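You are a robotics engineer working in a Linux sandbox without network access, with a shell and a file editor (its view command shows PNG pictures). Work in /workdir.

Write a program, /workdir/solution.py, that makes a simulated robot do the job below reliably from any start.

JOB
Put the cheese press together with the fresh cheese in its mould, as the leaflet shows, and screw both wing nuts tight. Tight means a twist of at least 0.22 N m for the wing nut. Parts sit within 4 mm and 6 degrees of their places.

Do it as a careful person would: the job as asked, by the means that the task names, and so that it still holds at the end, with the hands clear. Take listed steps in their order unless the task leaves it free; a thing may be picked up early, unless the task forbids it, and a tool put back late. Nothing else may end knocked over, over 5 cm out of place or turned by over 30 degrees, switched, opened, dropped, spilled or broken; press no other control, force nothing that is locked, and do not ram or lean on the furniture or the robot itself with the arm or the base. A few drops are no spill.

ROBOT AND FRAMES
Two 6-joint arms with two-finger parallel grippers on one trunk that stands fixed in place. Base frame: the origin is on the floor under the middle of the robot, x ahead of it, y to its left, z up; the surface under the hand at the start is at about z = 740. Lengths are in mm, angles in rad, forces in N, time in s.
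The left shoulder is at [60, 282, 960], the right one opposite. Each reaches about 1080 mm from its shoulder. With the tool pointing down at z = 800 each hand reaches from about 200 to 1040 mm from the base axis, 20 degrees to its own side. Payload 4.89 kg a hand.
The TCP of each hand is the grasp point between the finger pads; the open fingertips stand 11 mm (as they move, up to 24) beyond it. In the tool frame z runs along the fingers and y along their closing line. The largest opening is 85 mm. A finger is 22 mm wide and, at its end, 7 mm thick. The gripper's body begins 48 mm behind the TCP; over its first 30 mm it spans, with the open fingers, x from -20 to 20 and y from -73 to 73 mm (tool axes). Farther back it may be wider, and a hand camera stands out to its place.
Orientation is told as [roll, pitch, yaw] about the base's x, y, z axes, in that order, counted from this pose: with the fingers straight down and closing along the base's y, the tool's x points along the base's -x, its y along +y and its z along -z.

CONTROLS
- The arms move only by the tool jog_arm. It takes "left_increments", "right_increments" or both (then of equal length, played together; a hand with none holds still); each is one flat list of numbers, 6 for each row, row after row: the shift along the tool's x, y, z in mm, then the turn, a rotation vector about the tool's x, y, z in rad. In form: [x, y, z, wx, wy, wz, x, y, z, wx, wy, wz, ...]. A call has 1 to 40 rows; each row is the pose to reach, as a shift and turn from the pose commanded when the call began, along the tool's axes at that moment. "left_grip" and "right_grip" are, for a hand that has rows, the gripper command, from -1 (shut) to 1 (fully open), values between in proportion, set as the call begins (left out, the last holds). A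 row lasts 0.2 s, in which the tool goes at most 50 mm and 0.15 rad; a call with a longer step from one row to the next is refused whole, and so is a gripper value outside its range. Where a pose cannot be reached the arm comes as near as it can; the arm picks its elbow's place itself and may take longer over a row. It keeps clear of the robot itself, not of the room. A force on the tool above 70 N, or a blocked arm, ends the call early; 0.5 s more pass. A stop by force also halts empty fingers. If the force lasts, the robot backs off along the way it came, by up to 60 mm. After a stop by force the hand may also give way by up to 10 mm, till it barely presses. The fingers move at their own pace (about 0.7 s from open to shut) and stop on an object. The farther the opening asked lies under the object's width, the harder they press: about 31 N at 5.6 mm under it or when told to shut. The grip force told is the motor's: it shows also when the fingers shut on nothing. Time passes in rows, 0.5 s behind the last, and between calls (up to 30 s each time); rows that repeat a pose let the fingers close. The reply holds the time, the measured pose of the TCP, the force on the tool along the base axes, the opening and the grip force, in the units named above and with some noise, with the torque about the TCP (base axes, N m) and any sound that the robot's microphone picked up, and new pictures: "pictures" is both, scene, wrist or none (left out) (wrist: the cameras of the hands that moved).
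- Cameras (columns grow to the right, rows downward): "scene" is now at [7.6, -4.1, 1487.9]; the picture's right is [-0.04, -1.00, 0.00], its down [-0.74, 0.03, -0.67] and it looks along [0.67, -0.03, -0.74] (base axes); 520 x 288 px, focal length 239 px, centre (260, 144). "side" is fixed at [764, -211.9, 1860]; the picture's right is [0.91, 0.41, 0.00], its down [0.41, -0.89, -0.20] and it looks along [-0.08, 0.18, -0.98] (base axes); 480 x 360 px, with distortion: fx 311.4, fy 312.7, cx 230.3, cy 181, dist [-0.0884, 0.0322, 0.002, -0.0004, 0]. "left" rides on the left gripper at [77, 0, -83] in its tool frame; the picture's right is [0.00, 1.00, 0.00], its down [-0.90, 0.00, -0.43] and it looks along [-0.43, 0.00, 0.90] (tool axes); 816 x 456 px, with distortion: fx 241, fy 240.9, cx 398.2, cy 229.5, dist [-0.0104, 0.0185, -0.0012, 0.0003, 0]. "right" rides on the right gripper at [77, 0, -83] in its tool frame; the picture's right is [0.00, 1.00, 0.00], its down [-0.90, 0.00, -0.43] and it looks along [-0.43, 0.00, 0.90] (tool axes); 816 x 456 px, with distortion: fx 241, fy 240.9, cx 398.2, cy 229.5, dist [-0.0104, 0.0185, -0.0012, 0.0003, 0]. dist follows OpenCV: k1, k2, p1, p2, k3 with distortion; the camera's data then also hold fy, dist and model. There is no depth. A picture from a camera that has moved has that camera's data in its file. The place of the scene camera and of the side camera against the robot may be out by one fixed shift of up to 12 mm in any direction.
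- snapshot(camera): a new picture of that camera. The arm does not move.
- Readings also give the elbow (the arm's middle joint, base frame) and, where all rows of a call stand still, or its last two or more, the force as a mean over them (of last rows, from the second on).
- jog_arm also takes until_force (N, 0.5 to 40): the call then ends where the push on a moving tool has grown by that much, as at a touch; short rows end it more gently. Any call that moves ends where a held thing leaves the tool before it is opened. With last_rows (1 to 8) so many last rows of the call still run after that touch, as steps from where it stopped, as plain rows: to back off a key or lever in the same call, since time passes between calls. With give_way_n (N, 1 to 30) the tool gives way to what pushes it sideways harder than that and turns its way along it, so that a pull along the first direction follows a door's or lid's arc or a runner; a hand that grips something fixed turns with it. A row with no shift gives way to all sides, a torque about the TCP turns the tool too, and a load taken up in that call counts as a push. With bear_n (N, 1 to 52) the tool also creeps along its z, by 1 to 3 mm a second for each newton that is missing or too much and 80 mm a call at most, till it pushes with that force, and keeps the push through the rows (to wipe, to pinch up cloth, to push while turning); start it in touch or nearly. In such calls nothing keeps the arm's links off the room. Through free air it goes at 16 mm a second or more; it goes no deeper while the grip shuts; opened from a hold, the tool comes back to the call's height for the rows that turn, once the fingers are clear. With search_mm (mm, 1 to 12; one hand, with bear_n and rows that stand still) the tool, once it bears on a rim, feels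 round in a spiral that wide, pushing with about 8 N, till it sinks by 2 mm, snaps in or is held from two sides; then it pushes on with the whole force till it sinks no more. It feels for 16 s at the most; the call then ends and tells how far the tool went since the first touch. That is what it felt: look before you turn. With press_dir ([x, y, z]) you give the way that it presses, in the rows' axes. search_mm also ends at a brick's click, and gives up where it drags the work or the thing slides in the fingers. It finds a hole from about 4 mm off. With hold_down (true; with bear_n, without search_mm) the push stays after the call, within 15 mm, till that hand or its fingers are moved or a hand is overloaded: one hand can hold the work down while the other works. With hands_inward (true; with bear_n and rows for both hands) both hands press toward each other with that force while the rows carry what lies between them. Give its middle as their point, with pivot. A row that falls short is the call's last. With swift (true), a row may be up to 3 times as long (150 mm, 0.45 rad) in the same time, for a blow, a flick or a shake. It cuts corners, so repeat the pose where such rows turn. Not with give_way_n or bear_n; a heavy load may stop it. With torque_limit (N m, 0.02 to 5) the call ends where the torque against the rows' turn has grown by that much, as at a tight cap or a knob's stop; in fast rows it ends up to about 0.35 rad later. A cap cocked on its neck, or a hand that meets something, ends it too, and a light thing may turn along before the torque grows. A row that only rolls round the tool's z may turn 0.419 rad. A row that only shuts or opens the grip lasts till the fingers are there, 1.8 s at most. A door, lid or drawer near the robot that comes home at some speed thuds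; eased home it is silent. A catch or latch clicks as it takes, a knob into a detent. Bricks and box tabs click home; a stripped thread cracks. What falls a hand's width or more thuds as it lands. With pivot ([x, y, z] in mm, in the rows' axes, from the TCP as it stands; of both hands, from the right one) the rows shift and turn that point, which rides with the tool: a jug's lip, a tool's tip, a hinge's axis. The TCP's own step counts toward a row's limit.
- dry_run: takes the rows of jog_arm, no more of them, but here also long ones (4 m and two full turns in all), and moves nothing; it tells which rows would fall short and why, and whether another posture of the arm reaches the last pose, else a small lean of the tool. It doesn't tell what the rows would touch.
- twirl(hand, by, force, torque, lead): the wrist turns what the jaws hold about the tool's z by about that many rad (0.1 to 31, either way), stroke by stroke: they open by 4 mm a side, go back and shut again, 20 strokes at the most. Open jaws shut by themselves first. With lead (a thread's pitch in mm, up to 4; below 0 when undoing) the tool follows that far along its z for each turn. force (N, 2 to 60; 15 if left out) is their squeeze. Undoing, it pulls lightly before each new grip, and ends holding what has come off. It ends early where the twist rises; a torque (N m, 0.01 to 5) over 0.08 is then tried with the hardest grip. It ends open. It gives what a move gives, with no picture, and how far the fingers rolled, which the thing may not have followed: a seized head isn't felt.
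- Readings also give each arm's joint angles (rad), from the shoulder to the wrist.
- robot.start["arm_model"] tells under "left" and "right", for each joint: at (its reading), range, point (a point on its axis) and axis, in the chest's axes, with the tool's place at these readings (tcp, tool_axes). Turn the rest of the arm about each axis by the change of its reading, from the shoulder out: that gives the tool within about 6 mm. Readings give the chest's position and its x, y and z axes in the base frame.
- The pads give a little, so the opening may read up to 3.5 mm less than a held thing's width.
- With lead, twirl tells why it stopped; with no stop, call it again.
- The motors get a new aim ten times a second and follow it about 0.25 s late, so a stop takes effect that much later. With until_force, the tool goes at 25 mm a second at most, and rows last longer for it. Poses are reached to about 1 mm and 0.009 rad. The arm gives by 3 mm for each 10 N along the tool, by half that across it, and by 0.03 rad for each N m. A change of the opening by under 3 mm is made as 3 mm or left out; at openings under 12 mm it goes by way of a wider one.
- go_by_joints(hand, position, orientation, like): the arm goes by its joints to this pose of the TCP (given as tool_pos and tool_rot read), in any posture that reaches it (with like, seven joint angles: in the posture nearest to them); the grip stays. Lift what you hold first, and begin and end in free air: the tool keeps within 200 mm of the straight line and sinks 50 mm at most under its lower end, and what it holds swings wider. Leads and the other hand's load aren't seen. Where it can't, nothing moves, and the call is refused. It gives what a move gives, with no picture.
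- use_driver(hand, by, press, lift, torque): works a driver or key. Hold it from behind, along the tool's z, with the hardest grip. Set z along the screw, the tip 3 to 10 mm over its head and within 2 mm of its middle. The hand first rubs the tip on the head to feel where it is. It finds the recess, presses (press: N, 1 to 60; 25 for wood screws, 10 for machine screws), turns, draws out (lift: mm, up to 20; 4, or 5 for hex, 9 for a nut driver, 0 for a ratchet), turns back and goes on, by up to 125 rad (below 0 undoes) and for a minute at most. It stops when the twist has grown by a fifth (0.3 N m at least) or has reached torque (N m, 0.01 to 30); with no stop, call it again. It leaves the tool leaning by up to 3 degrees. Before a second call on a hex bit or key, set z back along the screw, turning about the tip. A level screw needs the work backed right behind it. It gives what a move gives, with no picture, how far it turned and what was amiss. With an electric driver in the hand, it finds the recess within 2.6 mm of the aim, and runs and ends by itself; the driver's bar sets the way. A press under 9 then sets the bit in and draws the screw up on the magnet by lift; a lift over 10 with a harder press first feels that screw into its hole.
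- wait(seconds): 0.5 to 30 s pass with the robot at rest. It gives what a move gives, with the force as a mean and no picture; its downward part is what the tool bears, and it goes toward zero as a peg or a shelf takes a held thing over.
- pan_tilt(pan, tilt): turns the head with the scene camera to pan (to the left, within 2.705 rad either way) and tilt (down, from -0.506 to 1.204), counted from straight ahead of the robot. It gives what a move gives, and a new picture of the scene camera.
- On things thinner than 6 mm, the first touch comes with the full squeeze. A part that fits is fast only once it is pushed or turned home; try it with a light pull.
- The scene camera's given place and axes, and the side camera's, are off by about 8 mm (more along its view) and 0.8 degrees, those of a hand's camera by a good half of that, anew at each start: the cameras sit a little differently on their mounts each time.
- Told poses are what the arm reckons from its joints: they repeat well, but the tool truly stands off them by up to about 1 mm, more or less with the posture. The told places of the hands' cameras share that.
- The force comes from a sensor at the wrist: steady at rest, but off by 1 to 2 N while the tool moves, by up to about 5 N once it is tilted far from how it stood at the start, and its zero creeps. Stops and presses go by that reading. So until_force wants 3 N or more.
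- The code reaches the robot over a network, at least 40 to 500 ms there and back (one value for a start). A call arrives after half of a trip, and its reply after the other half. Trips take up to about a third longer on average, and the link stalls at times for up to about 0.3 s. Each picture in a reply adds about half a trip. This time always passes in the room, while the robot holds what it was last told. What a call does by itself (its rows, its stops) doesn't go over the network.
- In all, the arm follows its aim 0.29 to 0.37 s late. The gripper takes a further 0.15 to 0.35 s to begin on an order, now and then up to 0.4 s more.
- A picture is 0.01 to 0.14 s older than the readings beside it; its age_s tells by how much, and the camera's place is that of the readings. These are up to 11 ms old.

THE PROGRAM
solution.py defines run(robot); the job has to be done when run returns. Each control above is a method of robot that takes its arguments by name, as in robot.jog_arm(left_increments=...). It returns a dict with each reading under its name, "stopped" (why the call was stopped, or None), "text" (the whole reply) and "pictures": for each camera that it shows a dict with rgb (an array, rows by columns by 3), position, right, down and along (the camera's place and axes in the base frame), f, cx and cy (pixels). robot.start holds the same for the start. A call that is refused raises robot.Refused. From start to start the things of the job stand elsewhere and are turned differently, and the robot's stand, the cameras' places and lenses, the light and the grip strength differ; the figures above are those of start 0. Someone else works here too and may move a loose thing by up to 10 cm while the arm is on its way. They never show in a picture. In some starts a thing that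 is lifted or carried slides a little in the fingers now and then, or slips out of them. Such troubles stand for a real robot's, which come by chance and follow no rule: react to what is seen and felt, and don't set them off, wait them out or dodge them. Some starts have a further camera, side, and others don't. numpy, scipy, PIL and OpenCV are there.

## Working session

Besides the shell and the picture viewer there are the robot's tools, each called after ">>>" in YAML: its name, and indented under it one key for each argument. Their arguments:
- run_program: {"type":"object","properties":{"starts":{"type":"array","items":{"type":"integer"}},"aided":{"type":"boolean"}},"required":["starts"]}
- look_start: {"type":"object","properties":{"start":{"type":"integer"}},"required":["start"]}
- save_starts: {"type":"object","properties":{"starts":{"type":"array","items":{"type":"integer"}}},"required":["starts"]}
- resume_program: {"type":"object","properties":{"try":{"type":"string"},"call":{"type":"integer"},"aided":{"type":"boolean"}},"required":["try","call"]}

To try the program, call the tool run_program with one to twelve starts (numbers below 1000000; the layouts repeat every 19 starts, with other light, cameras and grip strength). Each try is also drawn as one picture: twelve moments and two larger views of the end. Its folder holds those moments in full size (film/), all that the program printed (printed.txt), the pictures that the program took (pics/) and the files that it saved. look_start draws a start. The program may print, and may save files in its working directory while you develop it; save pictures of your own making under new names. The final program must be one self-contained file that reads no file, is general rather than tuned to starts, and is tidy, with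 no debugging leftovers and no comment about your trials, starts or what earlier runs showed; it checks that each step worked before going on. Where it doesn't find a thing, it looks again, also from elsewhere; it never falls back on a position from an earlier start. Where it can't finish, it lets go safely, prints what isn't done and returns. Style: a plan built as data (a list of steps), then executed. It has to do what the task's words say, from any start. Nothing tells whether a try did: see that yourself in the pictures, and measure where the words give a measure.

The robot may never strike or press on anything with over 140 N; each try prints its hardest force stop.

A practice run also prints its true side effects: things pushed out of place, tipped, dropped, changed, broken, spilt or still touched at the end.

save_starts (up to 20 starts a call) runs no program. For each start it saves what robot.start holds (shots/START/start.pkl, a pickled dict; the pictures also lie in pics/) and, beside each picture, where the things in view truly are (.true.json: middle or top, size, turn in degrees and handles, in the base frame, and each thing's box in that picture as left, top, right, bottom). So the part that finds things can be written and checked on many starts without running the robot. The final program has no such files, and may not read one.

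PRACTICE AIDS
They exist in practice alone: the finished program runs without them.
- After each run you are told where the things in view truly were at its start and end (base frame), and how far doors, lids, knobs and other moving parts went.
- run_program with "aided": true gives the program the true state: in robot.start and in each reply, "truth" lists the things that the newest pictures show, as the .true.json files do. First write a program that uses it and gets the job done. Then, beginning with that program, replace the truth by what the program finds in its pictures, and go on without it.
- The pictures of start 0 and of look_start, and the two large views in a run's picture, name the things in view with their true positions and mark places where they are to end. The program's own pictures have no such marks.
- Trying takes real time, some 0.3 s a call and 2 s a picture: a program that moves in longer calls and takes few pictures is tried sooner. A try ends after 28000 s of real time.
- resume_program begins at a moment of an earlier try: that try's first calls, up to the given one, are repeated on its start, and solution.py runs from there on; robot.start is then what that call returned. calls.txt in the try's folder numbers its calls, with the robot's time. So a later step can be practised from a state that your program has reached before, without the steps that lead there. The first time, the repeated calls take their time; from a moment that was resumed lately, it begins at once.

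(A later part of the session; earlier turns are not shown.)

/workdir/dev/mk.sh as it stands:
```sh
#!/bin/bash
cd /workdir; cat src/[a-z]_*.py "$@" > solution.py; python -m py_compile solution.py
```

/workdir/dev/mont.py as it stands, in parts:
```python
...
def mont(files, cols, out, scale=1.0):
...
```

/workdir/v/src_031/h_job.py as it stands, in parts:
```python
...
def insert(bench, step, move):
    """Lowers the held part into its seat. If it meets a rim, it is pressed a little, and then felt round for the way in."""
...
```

```bash
cd /workdir && grep -n -B6 -A6 "lies otherwise" runs/037_start204/log.txt | cut -c1-220; echo; grep -n "wing nut\|trouble" runs/037_start202/log.txt | cut -c1-200 | head -24; echo; grep -h "^\[[0-9|]*\] - " runs/037_start201/log.txt | cut -c1-60
```

```text
187-[919|469] - screw a wing nut down a rod
188-[929|474]   refit wing nut shift [-0.4 -0.1  0.5] q [0.65, 0.71] err [-0.7 -0.1  0.1] tilt 90.8/90 dyaw -44.1
189-[934|477]   gripped wing nut right w 23.8 f 17.0 at [ 517.7 -447.5  766.5   -1.7   -0.7] place [ 500.7 -334.4  766.    -0.    -0.7] merit -28
190-[942|481]   held wing nut shift [ 0.1  0.3 -0.1] turn [ 0.  -1.4 -0.2] q 0.55 err [-0.3 -0.2 -0.2] tilt 90.5/90 dyaw -18.8 w 23.8
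191-[946|483]   lower short 0.2 F [0.7 0.9 0.7] off [ 0.2 -0.6  0.2] stop
192-[957|490]   refit wing nut shift [-0.6  4.5  0. ] q [0.44, 0.38] err [ 0.6  0.7 -0.5] tilt 92.6/90 dyaw -31.4
193:[957|490]   trouble: the wing nut lies otherwise than it seemed
194-[966|496]   refit wing nut shift [-0.6  0.3  0.5] q [0.8, 0.78] err [ 0.1  0.9 -0. ] tilt 91.9/90 dyaw -7.5
195-[972|499]   gripped wing nut right w 43.2 f 20.0 at [ 516.1 -326.   763.    -1.1   -0. ] place [ 515.5 -334.4  762.6   -0.     0. ] merit -4
196-[978|503]   held wing nut shift [-0.7  0.9  0.1] turn [-0.2  0.2  0.1] q 0.70 err [-0.3  1.  -0.5] tilt 90.1/89 dyaw 0.4 w 43.2
197-[983|505]   lower short 0.7 F [ 0.1  1.4 -0.2] off [0.4 0.2 0.7] stop
198-[993|512]   refit wing nut shift [0.4 0.3 0. ] q [0.68, 0.65] err [ 0.7  1.  -0.1] tilt 89.9/90 dyaw 0.6
199-[998|515]   gripped wing nut right w 43.2 f 21.1 at [ 507.7 -333.1  765.     0.    -0.7] place [ 535.  -330.2  764.1    0.3    0.9] merit -21

71:[323|179]   trouble: it has slipped out of the fingers
88:[414|225]   trouble: it has slipped out of the fingers
177:[762|415] - screw a wing nut down a rod
178:[770|420]   refit wing nut shift [ 1.1 -0.2  1.1] q [0.67, 0.55] err [1.3 0.1 0.5] tilt 90.2/90 dyaw -34.0
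179:[775|423]   gripped wing nut right w 43.2 f 29.7 at [572.4 -58.3 765.5   0.4  -0.7] place [531.7 -58.3 764.5  -2.1   0.9] merit -19
180:[786|427]   held wing nut shift [-0.2 -0.1 -0.2] turn [ 0.  -1.2 -0.2] q 0.55 err [ 0.2  0.7 -1.3] tilt 1.3/0 dyaw 0.1 w 43.2
182:[805|437]   refit wing nut shift [1.1 0.4 0. ] q [0.6, 0.56] err [ 0.8 -0.5 -0.4] tilt 0.0/0 dyaw -0.7
183:[810|440]   gripped wing nut right w 43.2 f 29.9 at [540.8 -43.5 768.5   1.    0. ] place [813.  -27.6 990.9   1.    0. ] merit -5
184:[819|444]   held wing nut shift [-0.5  0.  -0. ] turn [ 0.1  0.3 -0.1] q 0.68 err [ 0.8 -0.4 -0.5] tilt 0.5/0 dyaw -0.2 w 43.2
185:[822|446]   held wing nut shift [-0.9  0.1 -0.1] turn [ 0.2 -0.  -0.3] q 0.61 err [ 1.3  0.1 -1.9] tilt 0.1/0 dyaw -0.6 w 43.2
186:[824|448]   held wing nut shift [-1.   0.  -0.1] turn [ 0.1 -0.2 -0.4] q 0.65 err [ 1.3  0.5 -1.2] tilt 0.0/0 dyaw 0.0 w 43.2
191:[927|491] - screw a wing nut down a rod
192:[939|496]   refit wing nut shift [ 0.6 -0.1 -0. ] q [0.48, 0.48] err [ 2.1 -0.7 -0.4] tilt 90.2/90 dyaw -10.2
193:[945|499]   gripped wing nut right w 43.2 f 31.4 at [ 428.4 -405.5  765.1   -0.5   -0.4] place [ 500.2 -395.7  765.4   -1.6   -0.3] merit -12
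194:[950|503]   held wing nut shift [-1.4 -0.2 -0. ] turn [ 0.1 -0.7  0.2] q 0.67 err [ 0.5 -2.1 -1.3] tilt 91.1/90 dyaw 23.3 w 43.2
196:[964|512]   refit wing nut shift [-2.3  1.5  0.3] q [0.77, 0.73] err [ 0.1 -1.5 -0.8] tilt 90.7/90 dyaw -3.8
197:[969|515]   gripped wing nut right w 42.8 f 28.3 at [ 498.7 -391.3  765.1   -1.6   -0.7] place [ 551.5 -353.1  764.5    0.8    0.9] merit -18
198:[978|519]   held wing nut shift [-0.6 -0.  -0.6] turn [ 0.  -0.5  0.1] q 0.54 err [ 0.7 -0.4 -0.8] tilt 0.5/1 dyaw 0.1 w 42.8
200:[991|528]   refit wing nut shift [-0.1  0.  -0.1] q [0.52, 0.56] err [ 0.8  0.1 -0.6] tilt 0.0/0 dyaw -0.3
201:[996|531]   gripped wing nut right w 43.2 f 28.0 at [ 540.8 -364.9  768.3    0.5    0. ] place [643.5 -33.  991.    0.8   0. ] merit 1
202:[1006|535]   held wing nut shift [-0.3  0.1  0. ] turn [-0.1  0.4  0. ] q 0.69 err [ 0.3  0.3 -0.3] tilt 0.4/0 dyaw 0.3 w 43.2
203:[1009|537]   held wing nut shift [-0.5  0.1  0.1] turn [0.  1.  0.1] q 0.68 err [ 0.8  0.3 -0.6] tilt 1.0/0 dyaw 0.3 w 43.2
204:[1010|539]   held wing nut shift [-0.5  0.   0.2] turn [-0.   1.2 -0. ] q 0.72 err [ 1.2 -0.1 -0.6] tilt 1.3/0 dyaw -0.1 w 43.2
209:[1124|582] - tighten both wing nuts

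[0|0] - look the table over
[78|32] - see that the base stands within reach
[78|32] - set the whey tray between the pins of the base
[155|56] - set the strainer into the tray
[208|79] - stand the mould in the strainer
[268|105] - put the cheese into the mould
[325|131] - lay the follower on the cheese
[384|156] - set the pusher block over the follower's knob
[437|181] - slide the bar down both rods
[506|207] - slide a spacer onto a rod
[569|234] - slide a spacer onto a rod
[632|260] - slide a spring onto a rod
[703|290] - slide a spring onto a rod
[779|320] - slide a collar onto a rod
[840|346] - slide a collar onto a rod
[907|373] - screw a wing nut down a rod
[1153|465] - screw a wing nut down a rod
[1414|558] - tighten both wing nuts
[1768|647] - take the hands clear
```

```bash
cd /workdir && ls runs/031_start204/pics | grep png | tail -62 | tr '\n' ' '; cat dev/mont.py
```

```text
349_right.png 356_right.png 365_left.png 367_left.png 375_left.png 377_left.png 379_left.png 386_left.png 388_left.png 390_left.png 392_left.png 397_right.png 399_right.png 406_right.png 408_right.png 410_right.png 418_right.png 420_right.png 423_right.png 425_right.png 432_right.png 434_right.png 436_right.png 444_right.png 446_right.png 449_right.png 451_right.png 458_right.png 460_right.png 462_right.png 466_right.png 468_right.png 475_right.png 482_right.png 484_right.png 492_right.png 494_right.png 496_right.png 545_right.png 547_right.png 555_right.png 562_right.png 564_right.png 572_right.png 574_right.png 576_right.png 581_right.png 583_right.png 590_right.png 597_right.png 599_right.png 607_right.png 609_right.png 611_right.png 661_left.png 663_left.png 697_left.png 699_left.png 729_left.png 731_left.png 741_left.png 743_left.png import cv2, numpy as np, sys
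def mont(files, cols, out, scale=1.0):
    ims=[cv2.imread(f) if isinstance(f,str) else f for f in files]
    ims=[cv2.resize(i,None,fx=scale,fy=scale,interpolation=cv2.INTER_CUBIC if scale>1 else cv2.INTER_AREA) if scale!=1 else i for i in ims]
    h=max(i.shape[0] for i in ims); w=max(i.shape[1] for i in ims)
    rows=(len(ims)+cols-1)//cols
    M=np.zeros((rows*h,cols*w,3),np.uint8)
    for k,i in enumerate(ims):
        M[k//cols*h:k//cols*h+i.shape[0],k%cols*w:k%cols*w+i.shape[1]]=i
    cv2.imwrite(out,M)
if __name__=='__main__':
    mont(sys.argv[4:],int(sys.argv[2]),sys.argv[1],float(sys.argv[3]))
```

```bash
cd /workdir && python - <<'EOF'
import cv2,sys; sys.path.insert(0,'dev')
from mont import mont
ims=[]
for n in [418,420,423,425,432,434,436,444,446,449,451,458,460,462,466,468,475,482,484,545,547,555,562,564,572,574,576,581,583,590,597,599]:
    im=cv2.imread(f'runs/031_start204/pics/{n}_right.png')[90:370,290:510].copy(); cv2.putText(im,str(n),(4,18),0,0.6,(0,255,255),2); ims.append(im)
mont(ims,8,'v/m204.png',0.85)
EOF
```

```text
(no output)
```

View /workdir/v/m204.png

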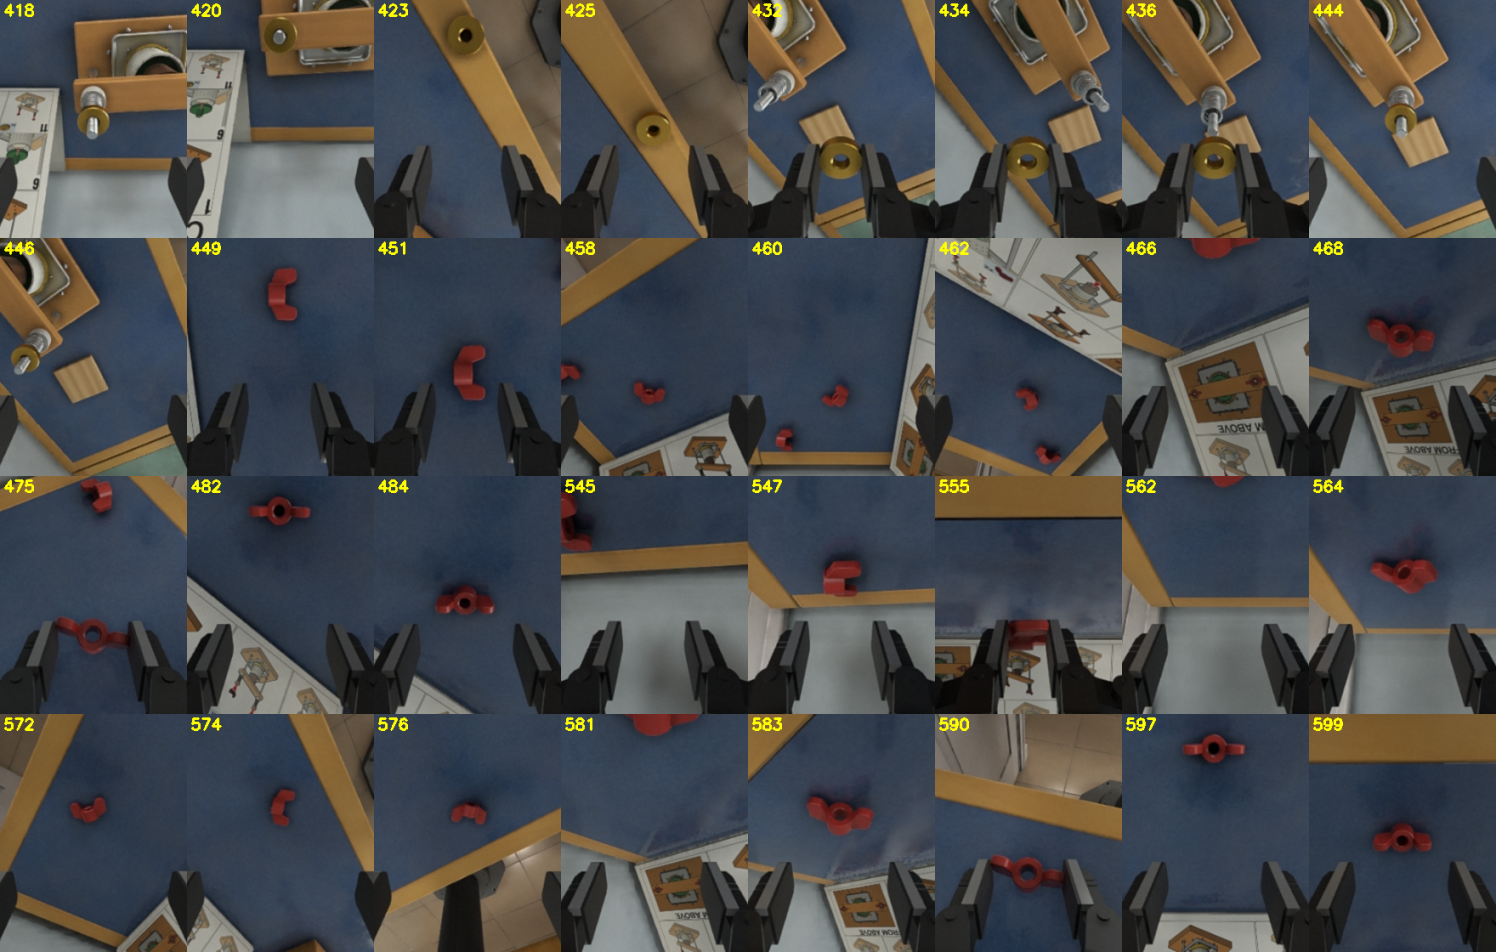

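```bash
cd /workdir && dev/mk.sh && python -m pyflakes solution.py 2>&1 | head; awk 'length>135' solution.py | head -3; md5sum solution.py && cp solution.py v/final_candidate_2.py
```

```text
python3.13: No module named pyflakes
    return [Thing(kind, pose) for guesses in (firsts, others) for top, pose in sorted(guesses, key=lambda guess: -guess[0]) if top > 0.1]
5f58c16dac4aa46b65058e5b18283505  solution.py
```

>>> run_program:
  starts: [227,228,229,231,232,233,234,235,236,240]

```text
start 227: the program ran to its end; ended at 1547 s after 689 calls; force stops 0; side effects: none; picture: runs/038_start227/film.png
truly, at the start (base frame, mm): cheese press base middle [597.0, 25.0, 858.0], turned -1.0 degrees; whey tray middle [498.0, 182.0, 750.0], turned 94.0 degrees; mould strainer middle [528.0, 345.0, 749.0], turned -150.0 degrees; cheese mould middle [715.0, 417.0, 772.0], turned 128.0 degrees; fresh cheese middle [818.0, 160.0, 761.0], turned -139.0 degrees; press follower middle [828.0, 258.0, 757.0], turned -66.0 degrees; pusher block middle [836.0, 54.0, 763.0], turned -140.0 degrees; press bar middle [481.0, -189.0, 749.0], turned 79.0 degrees; spring spacer middle [450.0, 25.0, 747.0], turned -108.0 degrees; press spring middle [577.0, -245.0, 759.0], turned 66.0 degrees; brass collar middle [623.0, -348.0, 744.0], turned -152.0 degrees; spring spacer middle [836.0, -45.0, 747.0], turned 150.0 degrees; press spring middle [597.0, -88.0, 759.0], turned 7.0 degrees; brass collar middle [561.0, -333.0, 744.0], turned 125.0 degrees; wing nut middle [589.0, -469.0, 749.0], turned -17.0 degrees; wing nut middle [495.0, -338.0, 749.0], turned 1.0 degrees
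truly, at the end (base frame, mm): cheese press base middle [593.0, 20.0, 858.0], turned -4.0 degrees; whey tray middle [593.0, 21.0, 781.0], turned 85.0 degrees; mould strainer middle [592.0, 20.0, 783.0], turned -153.0 degrees; cheese mould middle [592.0, 20.0, 811.0], turned 125.0 degrees; fresh cheese middle [591.0, 20.0, 799.0], turned -142.0 degrees; press follower middle [593.0, 20.0, 837.0], turned -69.0 degrees; pusher block middle [593.0, 20.0, 853.0], turned 172.0 degrees; press bar middle [592.0, 20.0, 885.0], turned -5.0 degrees; spring spacer middle [508.0, 27.0, 901.0], turned -108.0 degrees; press spring middle [677.0, 15.0, 927.0], turned 45.0 degrees; brass collar middle [677.0, 14.0, 950.0], turned -179.0 degrees; spring spacer middle [677.0, 14.0, 901.0], turned 142.0 degrees; press spring middle [509.0, 24.0, 927.0], turned 5.0 degrees; brass collar middle [508.0, 25.0, 950.0], turned 119.0 degrees; wing nut middle [677.0, 14.0, 966.0], turned 159.0 degrees; wing nut middle [508.0, 26.0, 966.0], turned -30.0 degrees
- look the table over
- see that the base stands within reach
- set the whey tray between the pins of the base
- set the strainer into the tray
- stand the mould in the strainer
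- put the cheese into the mould
- lay the follower on the cheese
- set the pusher block over the follower's knob
- slide the bar down both rods
- slide a spacer onto a rod
- slide a spacer onto a rod
- slide a spring onto a rod
- slide a spring onto a rod
- slide a collar onto a rod
- slide a collar onto a rod
- screw a wing nut down a rod
- screw a wing nut down a rod
  trouble: the wing nut is not free to be gripped
- tighten both wing nuts
- take the hands clear
The press is put together and both wing nuts are tight.

start 228: the program ran to its end; ended at 1543 s after 679 calls; force stops 0; side effects: none; picture: runs/038_start228/film.png
truly, at the start (base frame, mm): cheese press base middle [656.0, 26.0, 858.0], turned -92.0 degrees; whey tray middle [509.0, 240.0, 750.0], turned 108.0 degrees; mould strainer middle [557.0, 424.0, 749.0], turned 1.0 degrees; cheese mould middle [778.0, 425.0, 772.0], turned -50.0 degrees; fresh cheese middle [634.0, 234.0, 768.0], turned 109.0 degrees; press follower middle [821.0, 143.0, 757.0], turned -160.0 degrees; pusher block middle [526.0, -291.0, 763.0], turned -12.0 degrees; press bar middle [506.0, -84.0, 749.0], turned 83.0 degrees; spring spacer middle [649.0, -255.0, 747.0], turned -176.0 degrees; press spring middle [602.0, -129.0, 759.0], turned -169.0 degrees; brass collar middle [519.0, -394.0, 744.0], turned -38.0 degrees; spring spacer middle [605.0, -448.0, 747.0], turned 38.0 degrees; press spring middle [787.0, -9.0, 759.0], turned 156.0 degrees; brass collar middle [522.0, -466.0, 744.0], turned -50.0 degrees; wing nut middle [586.0, -186.0, 749.0], turned 87.0 degrees; wing nut middle [636.0, -323.0, 749.0], turned -37.0 degrees
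truly, at the end (base frame, mm): cheese press base middle [655.0, 27.0, 858.0], turned -94.0 degrees; whey tray middle [655.0, 27.0, 781.0], turned 86.0 degrees; mould strainer middle [656.0, 27.0, 783.0], turned 0.0 degrees; cheese mould middle [656.0, 26.0, 811.0], turned -50.0 degrees; fresh cheese middle [654.0, 28.0, 799.0], turned 65.0 degrees; press follower middle [656.0, 25.0, 837.0], turned -159.0 degrees; pusher block middle [656.0, 26.0, 853.0], turned -12.0 degrees; press bar middle [655.0, 27.0, 885.0], turned 86.0 degrees; spring spacer middle [649.0, -58.0, 902.0], turned 175.0 degrees; press spring middle [648.0, -59.0, 928.0], turned -171.0 degrees; brass collar middle [649.0, -59.0, 950.0], turned -42.0 degrees; spring spacer middle [661.0, 112.0, 901.0], turned 79.0 degrees; press spring middle [659.0, 111.0, 927.0], turned 119.0 degrees; brass collar middle [660.0, 112.0, 950.0], turned -3.0 degrees; wing nut middle [649.0, -58.0, 966.0], turned 74.0 degrees; wing nut middle [661.0, 112.0, 966.0], turned -136.0 degrees
- look the table over
- see that the base stands within reach
- set the whey tray between the pins of the base
- set the strainer into the tray
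- stand the mould in the strainer
- put the cheese into the mould
- lay the follower on the cheese
- set the pusher block over the follower's knob
- slide the bar down both rods
- slide a spacer onto a rod
- slide a spacer onto a rod
- slide a spring onto a rod
- slide a spring onto a rod
- slide a collar onto a rod
- slide a collar onto a rod
- screw a wing nut down a rod
- screw a wing nut down a rod
- tighten both wing nuts
- take the hands clear
The press is put together and both wing nuts are tight.

start 229: the program ran to its end; ended at 1538 s after 697 calls; force stops 0; side effects: none; picture: runs/038_start229/film.png
truly, at the start (base frame, mm): cheese press base middle [565.0, -25.0, 858.0], turned 93.0 degrees; whey tray middle [762.0, -98.0, 750.0], turned -121.0 degrees; mould strainer middle [566.0, 162.0, 749.0], turned -2.0 degrees; cheese mould middle [684.0, 314.0, 772.0], turned -100.0 degrees; fresh cheese middle [694.0, 38.0, 761.0], turned -96.0 degrees; press follower middle [812.0, 224.0, 757.0], turned -131.0 degrees; pusher block middle [644.0, -234.0, 763.0], turned -79.0 degrees; press bar middle [499.0, -308.0, 749.0], turned -89.0 degrees; spring spacer middle [568.0, -294.0, 747.0], turned 85.0 degrees; press spring middle [654.0, -516.0, 759.0], turned -128.0 degrees; brass collar middle [638.0, -376.0, 744.0], turned 143.0 degrees; spring spacer middle [644.0, -173.0, 747.0], turned 168.0 degrees; press spring middle [658.0, -577.0, 759.0], turned -30.0 degrees; brass collar middle [617.0, -462.0, 744.0], turned 101.0 degrees; wing nut middle [554.0, -486.0, 749.0], turned -46.0 degrees; wing nut middle [510.0, -566.0, 749.0], turned -165.0 degrees
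truly, at the end (base frame, mm): cheese press base middle [563.0, -29.0, 858.0], turned 94.0 degrees; whey tray middle [563.0, -29.0, 781.0], turned -86.0 degrees; mould strainer middle [563.0, -31.0, 783.0], turned -12.0 degrees; cheese mould middle [563.0, -30.0, 811.0], turned -100.0 degrees; fresh cheese middle [562.0, -32.0, 799.0], turned -63.0 degrees; press follower middle [562.0, -28.0, 837.0], turned -125.0 degrees; pusher block middle [562.0, -28.0, 853.0], turned -78.0 degrees; press bar middle [563.0, -29.0, 885.0], turned -86.0 degrees; spring spacer middle [558.0, 56.0, 901.0], turned 77.0 degrees; press spring middle [568.0, -114.0, 927.0], turned -68.0 degrees; brass collar middle [569.0, -115.0, 950.0], turned 139.0 degrees; spring spacer middle [568.0, -114.0, 901.0], turned 165.0 degrees; press spring middle [557.0, 55.0, 927.0], turned 12.0 degrees; brass collar middle [557.0, 56.0, 950.0], turned 79.0 degrees; wing nut middle [569.0, -114.0, 966.0], turned -28.0 degrees; wing nut middle [558.0, 56.0, 966.0], turned 167.0 degrees
- look the table over
- see that the base stands within reach
- set the whey tray between the pins of the base
- set the strainer into the tray
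- stand the mould in the strainer
- put the cheese into the mould
- lay the follower on the cheese
- set the pusher block over the follower's knob
- slide the bar down both rods
- slide a spacer onto a rod
- slide a spacer onto a rod
- slide a spring onto a rod
- slide a spring onto a rod
- slide a collar onto a rod
- slide a collar onto a rod
- screw a wing nut down a rod
- screw a wing nut down a rod
  trouble: it has slipped out of the fingers
- tighten both wing nuts
- take the hands clear
The press is put together and both wing nuts are tight.

start 231: the program ran to its end; ended at 1709 s after 696 calls; force stops 0; side effects: none; picture: runs/038_start231/film.png
truly, at the start (base frame, mm): cheese press base middle [651.0, 33.0, 858.0], turned -84.0 degrees; whey tray middle [556.0, 285.0, 750.0], turned 67.0 degrees; mould strainer middle [534.0, 438.0, 749.0], turned -177.0 degrees; cheese mould middle [834.0, 292.0, 772.0], turned -24.0 degrees; fresh cheese middle [804.0, -33.0, 761.0], turned -129.0 degrees; press follower middle [720.0, 389.0, 757.0], turned -16.0 degrees; pusher block middle [591.0, -242.0, 763.0], turned 70.0 degrees; press bar middle [496.0, -245.0, 749.0], turned -91.0 degrees; spring spacer middle [494.0, -427.0, 747.0], turned 19.0 degrees; press spring middle [567.0, -384.0, 759.0], turned 10.0 degrees; brass collar middle [489.0, -37.0, 744.0], turned -152.0 degrees; spring spacer middle [642.0, -312.0, 747.0], turned 152.0 degrees; press spring middle [568.0, -439.0, 759.0], turned 41.0 degrees; brass collar middle [571.0, -338.0, 744.0], turned 78.0 degrees; wing nut middle [578.0, -169.0, 749.0], turned 173.0 degrees; wing nut middle [647.0, -168.0, 749.0], turned -134.0 degrees
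truly, at the end (base frame, mm): cheese press base middle [651.0, 32.0, 858.0], turned -83.0 degrees; whey tray middle [651.0, 31.0, 781.0], turned 7.0 degrees; mould strainer middle [651.0, 30.0, 783.0], turned -174.0 degrees; cheese mould middle [652.0, 30.0, 811.0], turned -63.0 degrees; fresh cheese middle [650.0, 32.0, 799.0], turned -93.0 degrees; press follower middle [652.0, 31.0, 837.0], turned -11.0 degrees; pusher block middle [652.0, 32.0, 853.0], turned 70.0 degrees; press bar middle [651.0, 31.0, 885.0], turned -83.0 degrees; spring spacer middle [641.0, 116.0, 901.0], turned 70.0 degrees; press spring middle [661.0, -52.0, 928.0], turned 11.0 degrees; brass collar middle [662.0, -53.0, 950.0], turned -154.0 degrees; spring spacer middle [661.0, -53.0, 902.0], turned 155.0 degrees; press spring middle [640.0, 118.0, 927.0], turned 62.0 degrees; brass collar middle [640.0, 116.0, 950.0], turned 43.0 degrees; wing nut middle [661.0, -53.0, 966.0], turned -102.0 degrees; wing nut middle [641.0, 116.0, 966.0], turned 161.0 degrees
- look the table over
- see that the base stands within reach
- set the whey tray between the pins of the base
- set the strainer into the tray
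- stand the mould in the strainer
- put the cheese into the mould
- lay the follower on the cheese
- set the pusher block over the follower's knob
- slide the bar down both rods
- slide a spacer onto a rod
- slide a spacer onto a rod
- slide a spring onto a rod
- slide a spring onto a rod
- slide a collar onto a rod
- slide a collar onto a rod
- screw a wing nut down a rod
  trouble: it has slipped out of the fingers
- screw a wing nut down a rod
  trouble: it has slipped out of the fingers
- tighten both wing nuts
- take the hands clear
The press is put together and both wing nuts are tight.

start 232: the program ran to its end; ended at 1387 s after 652 calls; force stops 0; side effects: none; picture: runs/038_start232/film.png
truly, at the start (base frame, mm): cheese press base middle [732.0, 44.0, 858.0], turned -44.0 degrees; whey tray middle [542.0, 277.0, 750.0], turned -90.0 degrees; mould strainer middle [637.0, 418.0, 749.0], turned 175.0 degrees; cheese mould middle [824.0, 244.0, 772.0], turned 39.0 degrees; fresh cheese middle [513.0, 141.0, 761.0], turned 9.0 degrees; press follower middle [824.0, 386.0, 757.0], turned -7.0 degrees; pusher block middle [525.0, 31.0, 763.0], turned 51.0 degrees; press bar middle [523.0, -230.0, 749.0], turned -82.0 degrees; spring spacer middle [636.0, -167.0, 747.0], turned 166.0 degrees; press spring middle [461.0, -227.0, 759.0], turned -120.0 degrees; brass collar middle [462.0, 60.0, 744.0], turned -173.0 degrees; spring spacer middle [616.0, -118.0, 747.0], turned -1.0 degrees; press spring middle [530.0, -79.0, 759.0], turned -31.0 degrees; brass collar middle [621.0, -323.0, 744.0], turned -85.0 degrees; wing nut middle [562.0, -492.0, 749.0], turned -6.0 degrees; wing nut middle [625.0, -269.0, 749.0], turned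 -14.0 degrees
truly, at the end (base frame, mm): cheese press base middle [733.0, 40.0, 858.0], turned -45.0 degrees; whey tray middle [732.0, 40.0, 781.0], turned -45.0 degrees; mould strainer middle [732.0, 40.0, 783.0], turned 173.0 degrees; cheese mould middle [732.0, 39.0, 811.0], turned -7.0 degrees; fresh cheese middle [733.0, 41.0, 800.0], turned 8.0 degrees; press follower middle [732.0, 39.0, 838.0], turned -54.0 degrees; pusher block middle [732.0, 40.0, 854.0], turned 50.0 degrees; press bar middle [733.0, 39.0, 886.0], turned -46.0 degrees; spring spacer middle [673.0, 101.0, 901.0], turned 167.0 degrees; press spring middle [671.0, 101.0, 927.0], turned -119.0 degrees; brass collar middle [793.0, -20.0, 950.0], turned -177.0 degrees; spring spacer middle [792.0, -21.0, 902.0], turned -2.0 degrees; press spring middle [791.0, -22.0, 928.0], turned -30.0 degrees; brass collar middle [673.0, 101.0, 950.0], turned -68.0 degrees; wing nut middle [673.0, 101.0, 966.0], turned -44.0 degrees; wing nut middle [792.0, -21.0, 966.0], turned -45.0 degrees
- look the table over
- see that the base stands within reach
- set the whey tray between the pins of the base
- set the strainer into the tray
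- stand the mould in the strainer
- put the cheese into the mould
- lay the follower on the cheese
- set the pusher block over the follower's knob
- slide the bar down both rods
- slide a spacer onto a rod
- slide a spacer onto a rod
- slide a spring onto a rod
- slide a spring onto a rod
- slide a collar onto a rod
- slide a collar onto a rod
- screw a wing nut down a rod
- screw a wing nut down a rod
- tighten both wing nuts
- take the hands clear
The press is put together and both wing nuts are tight.

start 233: the program ran to its end; ended at 1507 s after 708 calls; force stops 0; side effects: none; picture: runs/038_start233/film.png
truly, at the start (base frame, mm): cheese press base middle [755.0, -35.0, 858.0], turned 91.0 degrees; whey tray middle [548.0, 94.0, 750.0], turned -115.0 degrees; mould strainer middle [528.0, 339.0, 749.0], turned -105.0 degrees; cheese mould middle [677.0, 280.0, 772.0], turned 122.0 degrees; fresh cheese middle [695.0, 165.0, 771.0], turned -92.0 degrees; press follower middle [794.0, 286.0, 757.0], turned -141.0 degrees; pusher block middle [482.0, -497.0, 763.0], turned 68.0 degrees; press bar middle [506.0, -115.0, 749.0], turned 86.0 degrees; spring spacer middle [616.0, -487.0, 747.0], turned 135.0 degrees; press spring middle [551.0, -587.0, 759.0], turned -111.0 degrees; brass collar middle [523.0, -368.0, 744.0], turned 116.0 degrees; spring spacer middle [599.0, -41.0, 747.0], turned -175.0 degrees; press spring middle [489.0, -287.0, 759.0], turned -166.0 degrees; brass collar middle [656.0, -199.0, 744.0], turned 90.0 degrees; wing nut middle [604.0, -395.0, 749.0], turned 72.0 degrees; wing nut middle [609.0, -195.0, 749.0], turned -95.0 degrees
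truly, at the end (base frame, mm): cheese press base middle [750.0, -31.0, 858.0], turned 88.0 degrees; whey tray middle [750.0, -31.0, 781.0], turned -93.0 degrees; mould strainer middle [748.0, -31.0, 783.0], turned -106.0 degrees; cheese mould middle [748.0, -30.0, 811.0], turned 120.0 degrees; fresh cheese middle [748.0, -30.0, 799.0], turned -94.0 degrees; press follower middle [749.0, -30.0, 837.0], turned -158.0 degrees; pusher block middle [748.0, -29.0, 853.0], turned 5.0 degrees; press bar middle [750.0, -31.0, 885.0], turned 87.0 degrees; spring spacer middle [754.0, 54.0, 901.0], turned 124.0 degrees; press spring middle [752.0, 55.0, 927.0], turned -70.0 degrees; brass collar middle [753.0, 54.0, 950.0], turned 88.0 degrees; spring spacer middle [746.0, -116.0, 901.0], turned -168.0 degrees; press spring middle [746.0, -115.0, 927.0], turned -169.0 degrees; brass collar middle [747.0, -116.0, 950.0], turned 84.0 degrees; wing nut middle [754.0, 54.0, 966.0], turned 141.0 degrees; wing nut middle [747.0, -116.0, 966.0], turned -152.0 degrees
- look the table over
- see that the base stands within reach
- set the whey tray between the pins of the base
- set the strainer into the tray
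- stand the mould in the strainer
- put the cheese into the mould
- lay the follower on the cheese
- set the pusher block over the follower's knob
  trouble: it has slipped out of the fingers
- slide the bar down both rods
- slide a spacer onto a rod
- slide a spacer onto a rod
- slide a spring onto a rod
- slide a spring onto a rod
- slide a collar onto a rod
- slide a collar onto a rod
- screw a wing nut down a rod
- screw a wing nut down a rod
  trouble: it has slipped out of the fingers
- tighten both wing nuts
- take the hands clear
The press is put together and both wing nuts are tight.

start 234: the program ran to its end; ended at 1605 s after 697 calls; force stops 0; side effects: none; picture: runs/038_start234/film.png
truly, at the start (base frame, mm): cheese press base middle [700.0, -15.0, 858.0], turned -90.0 degrees; whey tray middle [589.0, 231.0, 750.0], turned -105.0 degrees; mould strainer middle [658.0, 384.0, 749.0], turned 166.0 degrees; cheese mould middle [892.0, 383.0, 772.0], turned 148.0 degrees; fresh cheese middle [778.0, 337.0, 761.0], turned 136.0 degrees; press follower middle [864.0, 154.0, 757.0], turned -45.0 degrees; pusher block middle [844.0, -10.0, 763.0], turned -176.0 degrees; press bar middle [513.0, -421.0, 749.0], turned 90.0 degrees; spring spacer middle [584.0, 36.0, 747.0], turned -129.0 degrees; press spring middle [503.0, -180.0, 759.0], turned 151.0 degrees; brass collar middle [636.0, -167.0, 744.0], turned -87.0 degrees; spring spacer middle [536.0, -266.0, 747.0], turned -13.0 degrees; press spring middle [578.0, -334.0, 759.0], turned -146.0 degrees; brass collar middle [587.0, -147.0, 744.0], turned -170.0 degrees; wing nut middle [652.0, -489.0, 749.0], turned 85.0 degrees; wing nut middle [591.0, -265.0, 749.0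], turned 10.0 degrees
truly, at the end (base frame, mm): cheese press base middle [698.0, -16.0, 858.0], turned -90.0 degrees; whey tray middle [697.0, -16.0, 781.0], turned -90.0 degrees; mould strainer middle [697.0, -18.0, 783.0], turned 166.0 degrees; cheese mould middle [696.0, -17.0, 811.0], turned 104.0 degrees; fresh cheese middle [695.0, -16.0, 799.0], turned 138.0 degrees; press follower middle [696.0, -16.0, 837.0], turned -43.0 degrees; pusher block middle [697.0, -16.0, 853.0], turned -175.0 degrees; press bar middle [698.0, -16.0, 885.0], turned 90.0 degrees; spring spacer middle [698.0, -101.0, 902.0], turned -135.0 degrees; press spring middle [698.0, -103.0, 928.0], turned 150.0 degrees; brass collar middle [698.0, -102.0, 950.0], turned -92.0 degrees; spring spacer middle [698.0, 69.0, 901.0], turned -25.0 degrees; press spring middle [697.0, 68.0, 927.0], turned -174.0 degrees; brass collar middle [697.0, 69.0, 950.0], turned 170.0 degrees; wing nut middle [698.0, 69.0, 966.0], turned -6.0 degrees; wing nut middle [698.0, -101.0, 966.0], turned 29.0 degrees
- look the table over
- see that the base stands within reach
- set the whey tray between the pins of the base
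- set the strainer into the tray
- stand the mould in the strainer
- put the cheese into the mould
- lay the follower on the cheese
- set the pusher block over the follower's knob
- slide the bar down both rods
- slide a spacer onto a rod
- slide a spacer onto a rod
- slide a spring onto a rod
- slide a spring onto a rod
- slide a collar onto a rod
- slide a collar onto a rod
- screw a wing nut down a rod
  trouble: the wing nut is no longer where it was seen
- screw a wing nut down a rod
  trouble: no clear way there
- tighten both wing nuts
- take the hands clear
The press is put together and both wing nuts are tight.

start 235: the program ran to its end; ended at 1485 s after 716 calls; force stops 0; side effects: none; picture: runs/038_start235/film.png
truly, at the start (base frame, mm): cheese press base middle [715.0, -174.0, 858.0], turned 164.0 degrees; whey tray middle [535.0, 36.0, 750.0], turned -127.0 degrees; mould strainer middle [577.0, 214.0, 749.0], turned 129.0 degrees; cheese mould middle [707.0, 169.0, 772.0], turned -114.0 degrees; fresh cheese middle [783.0, 71.0, 761.0], turned 17.0 degrees; press follower middle [768.0, 274.0, 757.0], turned 141.0 degrees; pusher block middle [493.0, -139.0, 763.0], turned 162.0 degrees; press bar middle [480.0, -443.0, 749.0], turned -89.0 degrees; spring spacer middle [543.0, -396.0, 747.0], turned -46.0 degrees; press spring middle [506.0, -706.0, 759.0], turned 85.0 degrees; brass collar middle [535.0, -584.0, 744.0], turned -120.0 degrees; spring spacer middle [485.0, -624.0, 747.0], turned 163.0 degrees; press spring middle [568.0, -308.0, 759.0], turned 35.0 degrees; brass collar middle [623.0, -557.0, 744.0], turned 64.0 degrees; wing nut middle [508.0, -223.0, 749.0], turned 118.0 degrees; wing nut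 middle [628.0, -641.0, 749.0], turned 99.0 degrees
truly, at the end (base frame, mm): cheese press base middle [714.0, -174.0, 858.0], turned 163.0 degrees; whey tray middle [715.0, -173.0, 781.0], turned -107.0 degrees; mould strainer middle [714.0, -173.0, 783.0], turned 130.0 degrees; cheese mould middle [714.0, -173.0, 811.0], turned -116.0 degrees; fresh cheese middle [715.0, -172.0, 799.0], turned 30.0 degrees; press follower middle [714.0, -174.0, 837.0], turned 5.0 degrees; pusher block middle [713.0, -174.0, 853.0], turned 163.0 degrees; press bar middle [714.0, -174.0, 885.0], turned -17.0 degrees; spring spacer middle [795.0, -199.0, 901.0], turned -47.0 degrees; press spring middle [630.0, -149.0, 927.0], turned 72.0 degrees; brass collar middle [632.0, -149.0, 950.0], turned -145.0 degrees; spring spacer middle [633.0, -149.0, 901.0], turned 157.0 degrees; press spring middle [796.0, -200.0, 927.0], turned 29.0 degrees; brass collar middle [796.0, -199.0, 950.0], turned 60.0 degrees; wing nut middle [795.0, -199.0, 966.0], turned 27.0 degrees; wing nut middle [633.0, -149.0, 966.0], turned -42.0 degrees
- look the table over
- see that the base stands within reach
- set the whey tray between the pins of the base
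- set the strainer into the tray
- stand the mould in the strainer
- put the cheese into the mould
- lay the follower on the cheese
- set the pusher block over the follower's knob
- slide the bar down both rods
- slide a spacer onto a rod
- slide a spacer onto a rod
- slide a spring onto a rod
  trouble: the spring is no longer where it was seen
- slide a spring onto a rod
- slide a collar onto a rod
- slide a collar onto a rod
- screw a wing nut down a rod
- screw a wing nut down a rod
  trouble: the wing nut lies otherwise than it seemed
- tighten both wing nuts
- take the hands clear
The press is put together and both wing nuts are tight.

start 236: the program ran to its end; ended at 1446 s after 663 calls; force stops 0; side effects: none; picture: runs/038_start236/film.png
truly, at the start (base frame, mm): cheese press base middle [738.0, -36.0, 858.0], turned 94.0 degrees; whey tray middle [530.0, -38.0, 750.0], turned -77.0 degrees; mould strainer middle [586.0, 315.0, 749.0], turned -76.0 degrees; cheese mould middle [736.0, 350.0, 772.0], turned -170.0 degrees; fresh cheese middle [589.0, 82.0, 761.0], turned 158.0 degrees; press follower middle [524.0, 195.0, 757.0], turned -26.0 degrees; pusher block middle [553.0, -513.0, 763.0], turned -141.0 degrees; press bar middle [490.0, -330.0, 749.0], turned 95.0 degrees; spring spacer middle [656.0, -316.0, 747.0], turned -59.0 degrees; press spring middle [567.0, -153.0, 759.0], turned -74.0 degrees; brass collar middle [487.0, -522.0, 744.0], turned -46.0 degrees; spring spacer middle [598.0, -263.0, 747.0], turned -174.0 degrees; press spring middle [645.0, -368.0, 759.0], turned -86.0 degrees; brass collar middle [590.0, -321.0, 744.0], turned -69.0 degrees; wing nut middle [627.0, -570.0, 749.0], turned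 -2.0 degrees; wing nut middle [570.0, -206.0, 749.0], turned -108.0 degrees
truly, at the end (base frame, mm): cheese press base middle [739.0, -35.0, 858.0], turned 94.0 degrees; whey tray middle [740.0, -36.0, 781.0], turned -86.0 degrees; mould strainer middle [739.0, -37.0, 783.0], turned -77.0 degrees; cheese mould middle [739.0, -36.0, 811.0], turned -169.0 degrees; fresh cheese middle [738.0, -37.0, 799.0], turned 159.0 degrees; press follower middle [739.0, -36.0, 837.0], turned -26.0 degrees; pusher block middle [739.0, -35.0, 853.0], turned -106.0 degrees; press bar middle [740.0, -36.0, 885.0], turned 94.0 degrees; spring spacer middle [733.0, 49.0, 901.0], turned -66.0 degrees; brass collar middle [732.0, 50.0, 950.0], turned 18.0 degrees; spring spacer middle [745.0, -121.0, 901.0], turned 178.0 degrees; press spring middle [732.0, 51.0, 927.0], turned -107.0 degrees; brass collar middle [746.0, -121.0, 950.0], turned -71.0 degrees; wing nut middle [733.0, 49.0, 966.0], turned 177.0 degrees; wing nut middle [746.0, -120.0, 966.0], turned -137.0 degrees; pantry door middle [99.0, -690.0, 1023.0], turned to 0.0 degrees (shut 0.0, open 100.0)
truly, parts that move: pantry door turns from 0 (shut) to 100 (open) degrees: 0 at the start, 0 to 0 on the way, 0 at the end
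- look the table over
- see that the base stands within reach
- set the whey tray between the pins of the base
- set the strainer into the tray
- stand the mould in the strainer
- put the cheese into the mould
- lay the follower on the cheese
- set the pusher block over the follower's knob
  trouble: the pusher block was not between the fingers (30 mm)
- slide the bar down both rods
- slide a spacer onto a rod
- slide a spacer onto a rod
- slide a spring onto a rod
- slide a spring onto a rod
- slide a collar onto a rod
- slide a collar onto a rod
- screw a wing nut down a rod
- screw a wing nut down a rod
- tighten both wing nuts
- take the hands clear
The press is put together and both wing nuts are tight.

start 240: the program ran to its end; ended at 1414 s after 686 calls; force stops 0; side effects: none; picture: runs/038_start240/film.png
truly, at the start (base frame, mm): cheese press base middle [761.0, -50.0, 858.0], turned 180.0 degrees; whey tray middle [550.0, 199.0, 750.0], turned 2.0 degrees; mould strainer middle [480.0, 383.0, 749.0], turned -115.0 degrees; cheese mould middle [601.0, 379.0, 772.0], turned -64.0 degrees; fresh cheese middle [807.0, 129.0, 761.0], turned 103.0 degrees; press follower middle [822.0, 376.0, 757.0], turned -49.0 degrees; pusher block middle [645.0, -426.0, 763.0], turned 127.0 degrees; press bar middle [496.0, -295.0, 749.0], turned -91.0 degrees; spring spacer middle [620.0, -253.0, 747.0], turned 106.0 degrees; press spring middle [579.0, -113.0, 759.0], turned -19.0 degrees; brass collar middle [511.0, -95.0, 744.0], turned 127.0 degrees; spring spacer middle [602.0, -184.0, 747.0], turned -28.0 degrees; press spring middle [464.0, -89.0, 759.0], turned 153.0 degrees; brass collar middle [517.0, -502.0, 744.0], turned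 76.0 degrees; wing nut middle [435.0, -409.0, 749.0], turned -120.0 degrees; wing nut middle [583.0, -53.0, 749.0], turned -65.0 degrees
truly, at the end (base frame, mm): cheese press base middle [730.0, -32.0, 858.0], turned -177.0 degrees; whey tray middle [731.0, -32.0, 781.0], turned 2.0 degrees; mould strainer middle [731.0, -30.0, 783.0], turned -115.0 degrees; cheese mould middle [731.0, -31.0, 811.0], turned -65.0 degrees; fresh cheese middle [732.0, -32.0, 800.0], turned 104.0 degrees; press follower middle [730.0, -31.0, 838.0], turned -50.0 degrees; pusher block middle [731.0, -32.0, 854.0], turned 138.0 degrees; press bar middle [730.0, -31.0, 886.0], turned -178.0 degrees; spring spacer middle [815.0, -28.0, 901.0], turned 99.0 degrees; press spring middle [646.0, -38.0, 928.0], turned -21.0 degrees; brass collar middle [644.0, -36.0, 950.0], turned 123.0 degrees; spring spacer middle [646.0, -36.0, 902.0], turned -32.0 degrees; press spring middle [817.0, -28.0, 927.0], turned 134.0 degrees; brass collar middle [814.0, -28.0, 950.0], turned 142.0 degrees; wing nut middle [815.0, -28.0, 966.0], turned -30.0 degrees; wing nut middle [645.0, -36.0, 966.0], turned 151.0 degrees
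- look the table over
- see that the base stands within reach
- set the whey tray between the pins of the base
- set the strainer into the tray
- stand the mould in the strainer
- put the cheese into the mould
- lay the follower on the cheese
- set the pusher block over the follower's knob
- slide the bar down both rods
- slide a spacer onto a rod
- slide a spacer onto a rod
- slide a spring onto a rod
- slide a spring onto a rod
- slide a collar onto a rod
- slide a collar onto a rod
- screw a wing nut down a rod
  trouble: the wing nut is no longer where it was seen
- screw a wing nut down a rod
- tighten both wing nuts
- take the hands clear
The press is put together and both wing nuts are tight.
```

```bash
cd /workdir && ls runs/038_start236/film | tail -4; ls runs/038_start236/pics | grep png | tail -8; python - <<'EOF'
import cv2,glob,sys; sys.path.insert(0,'dev')
from mont import mont
fs=sorted(glob.glob('runs/038_start236/pics/*.png'))[-8:]
mont([cv2.imread(f)[0:340,250:560] for f in fs],4,'v/m236.png',1.1)
EOF
```

```text
08_923s.png
09_1081s.png
10_1263s.png
11_1446s.png
624_left.png
626_left.png
662_right.png
664_right.png
695_left.png
698_left.png
709_right.png
711_right.png
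```

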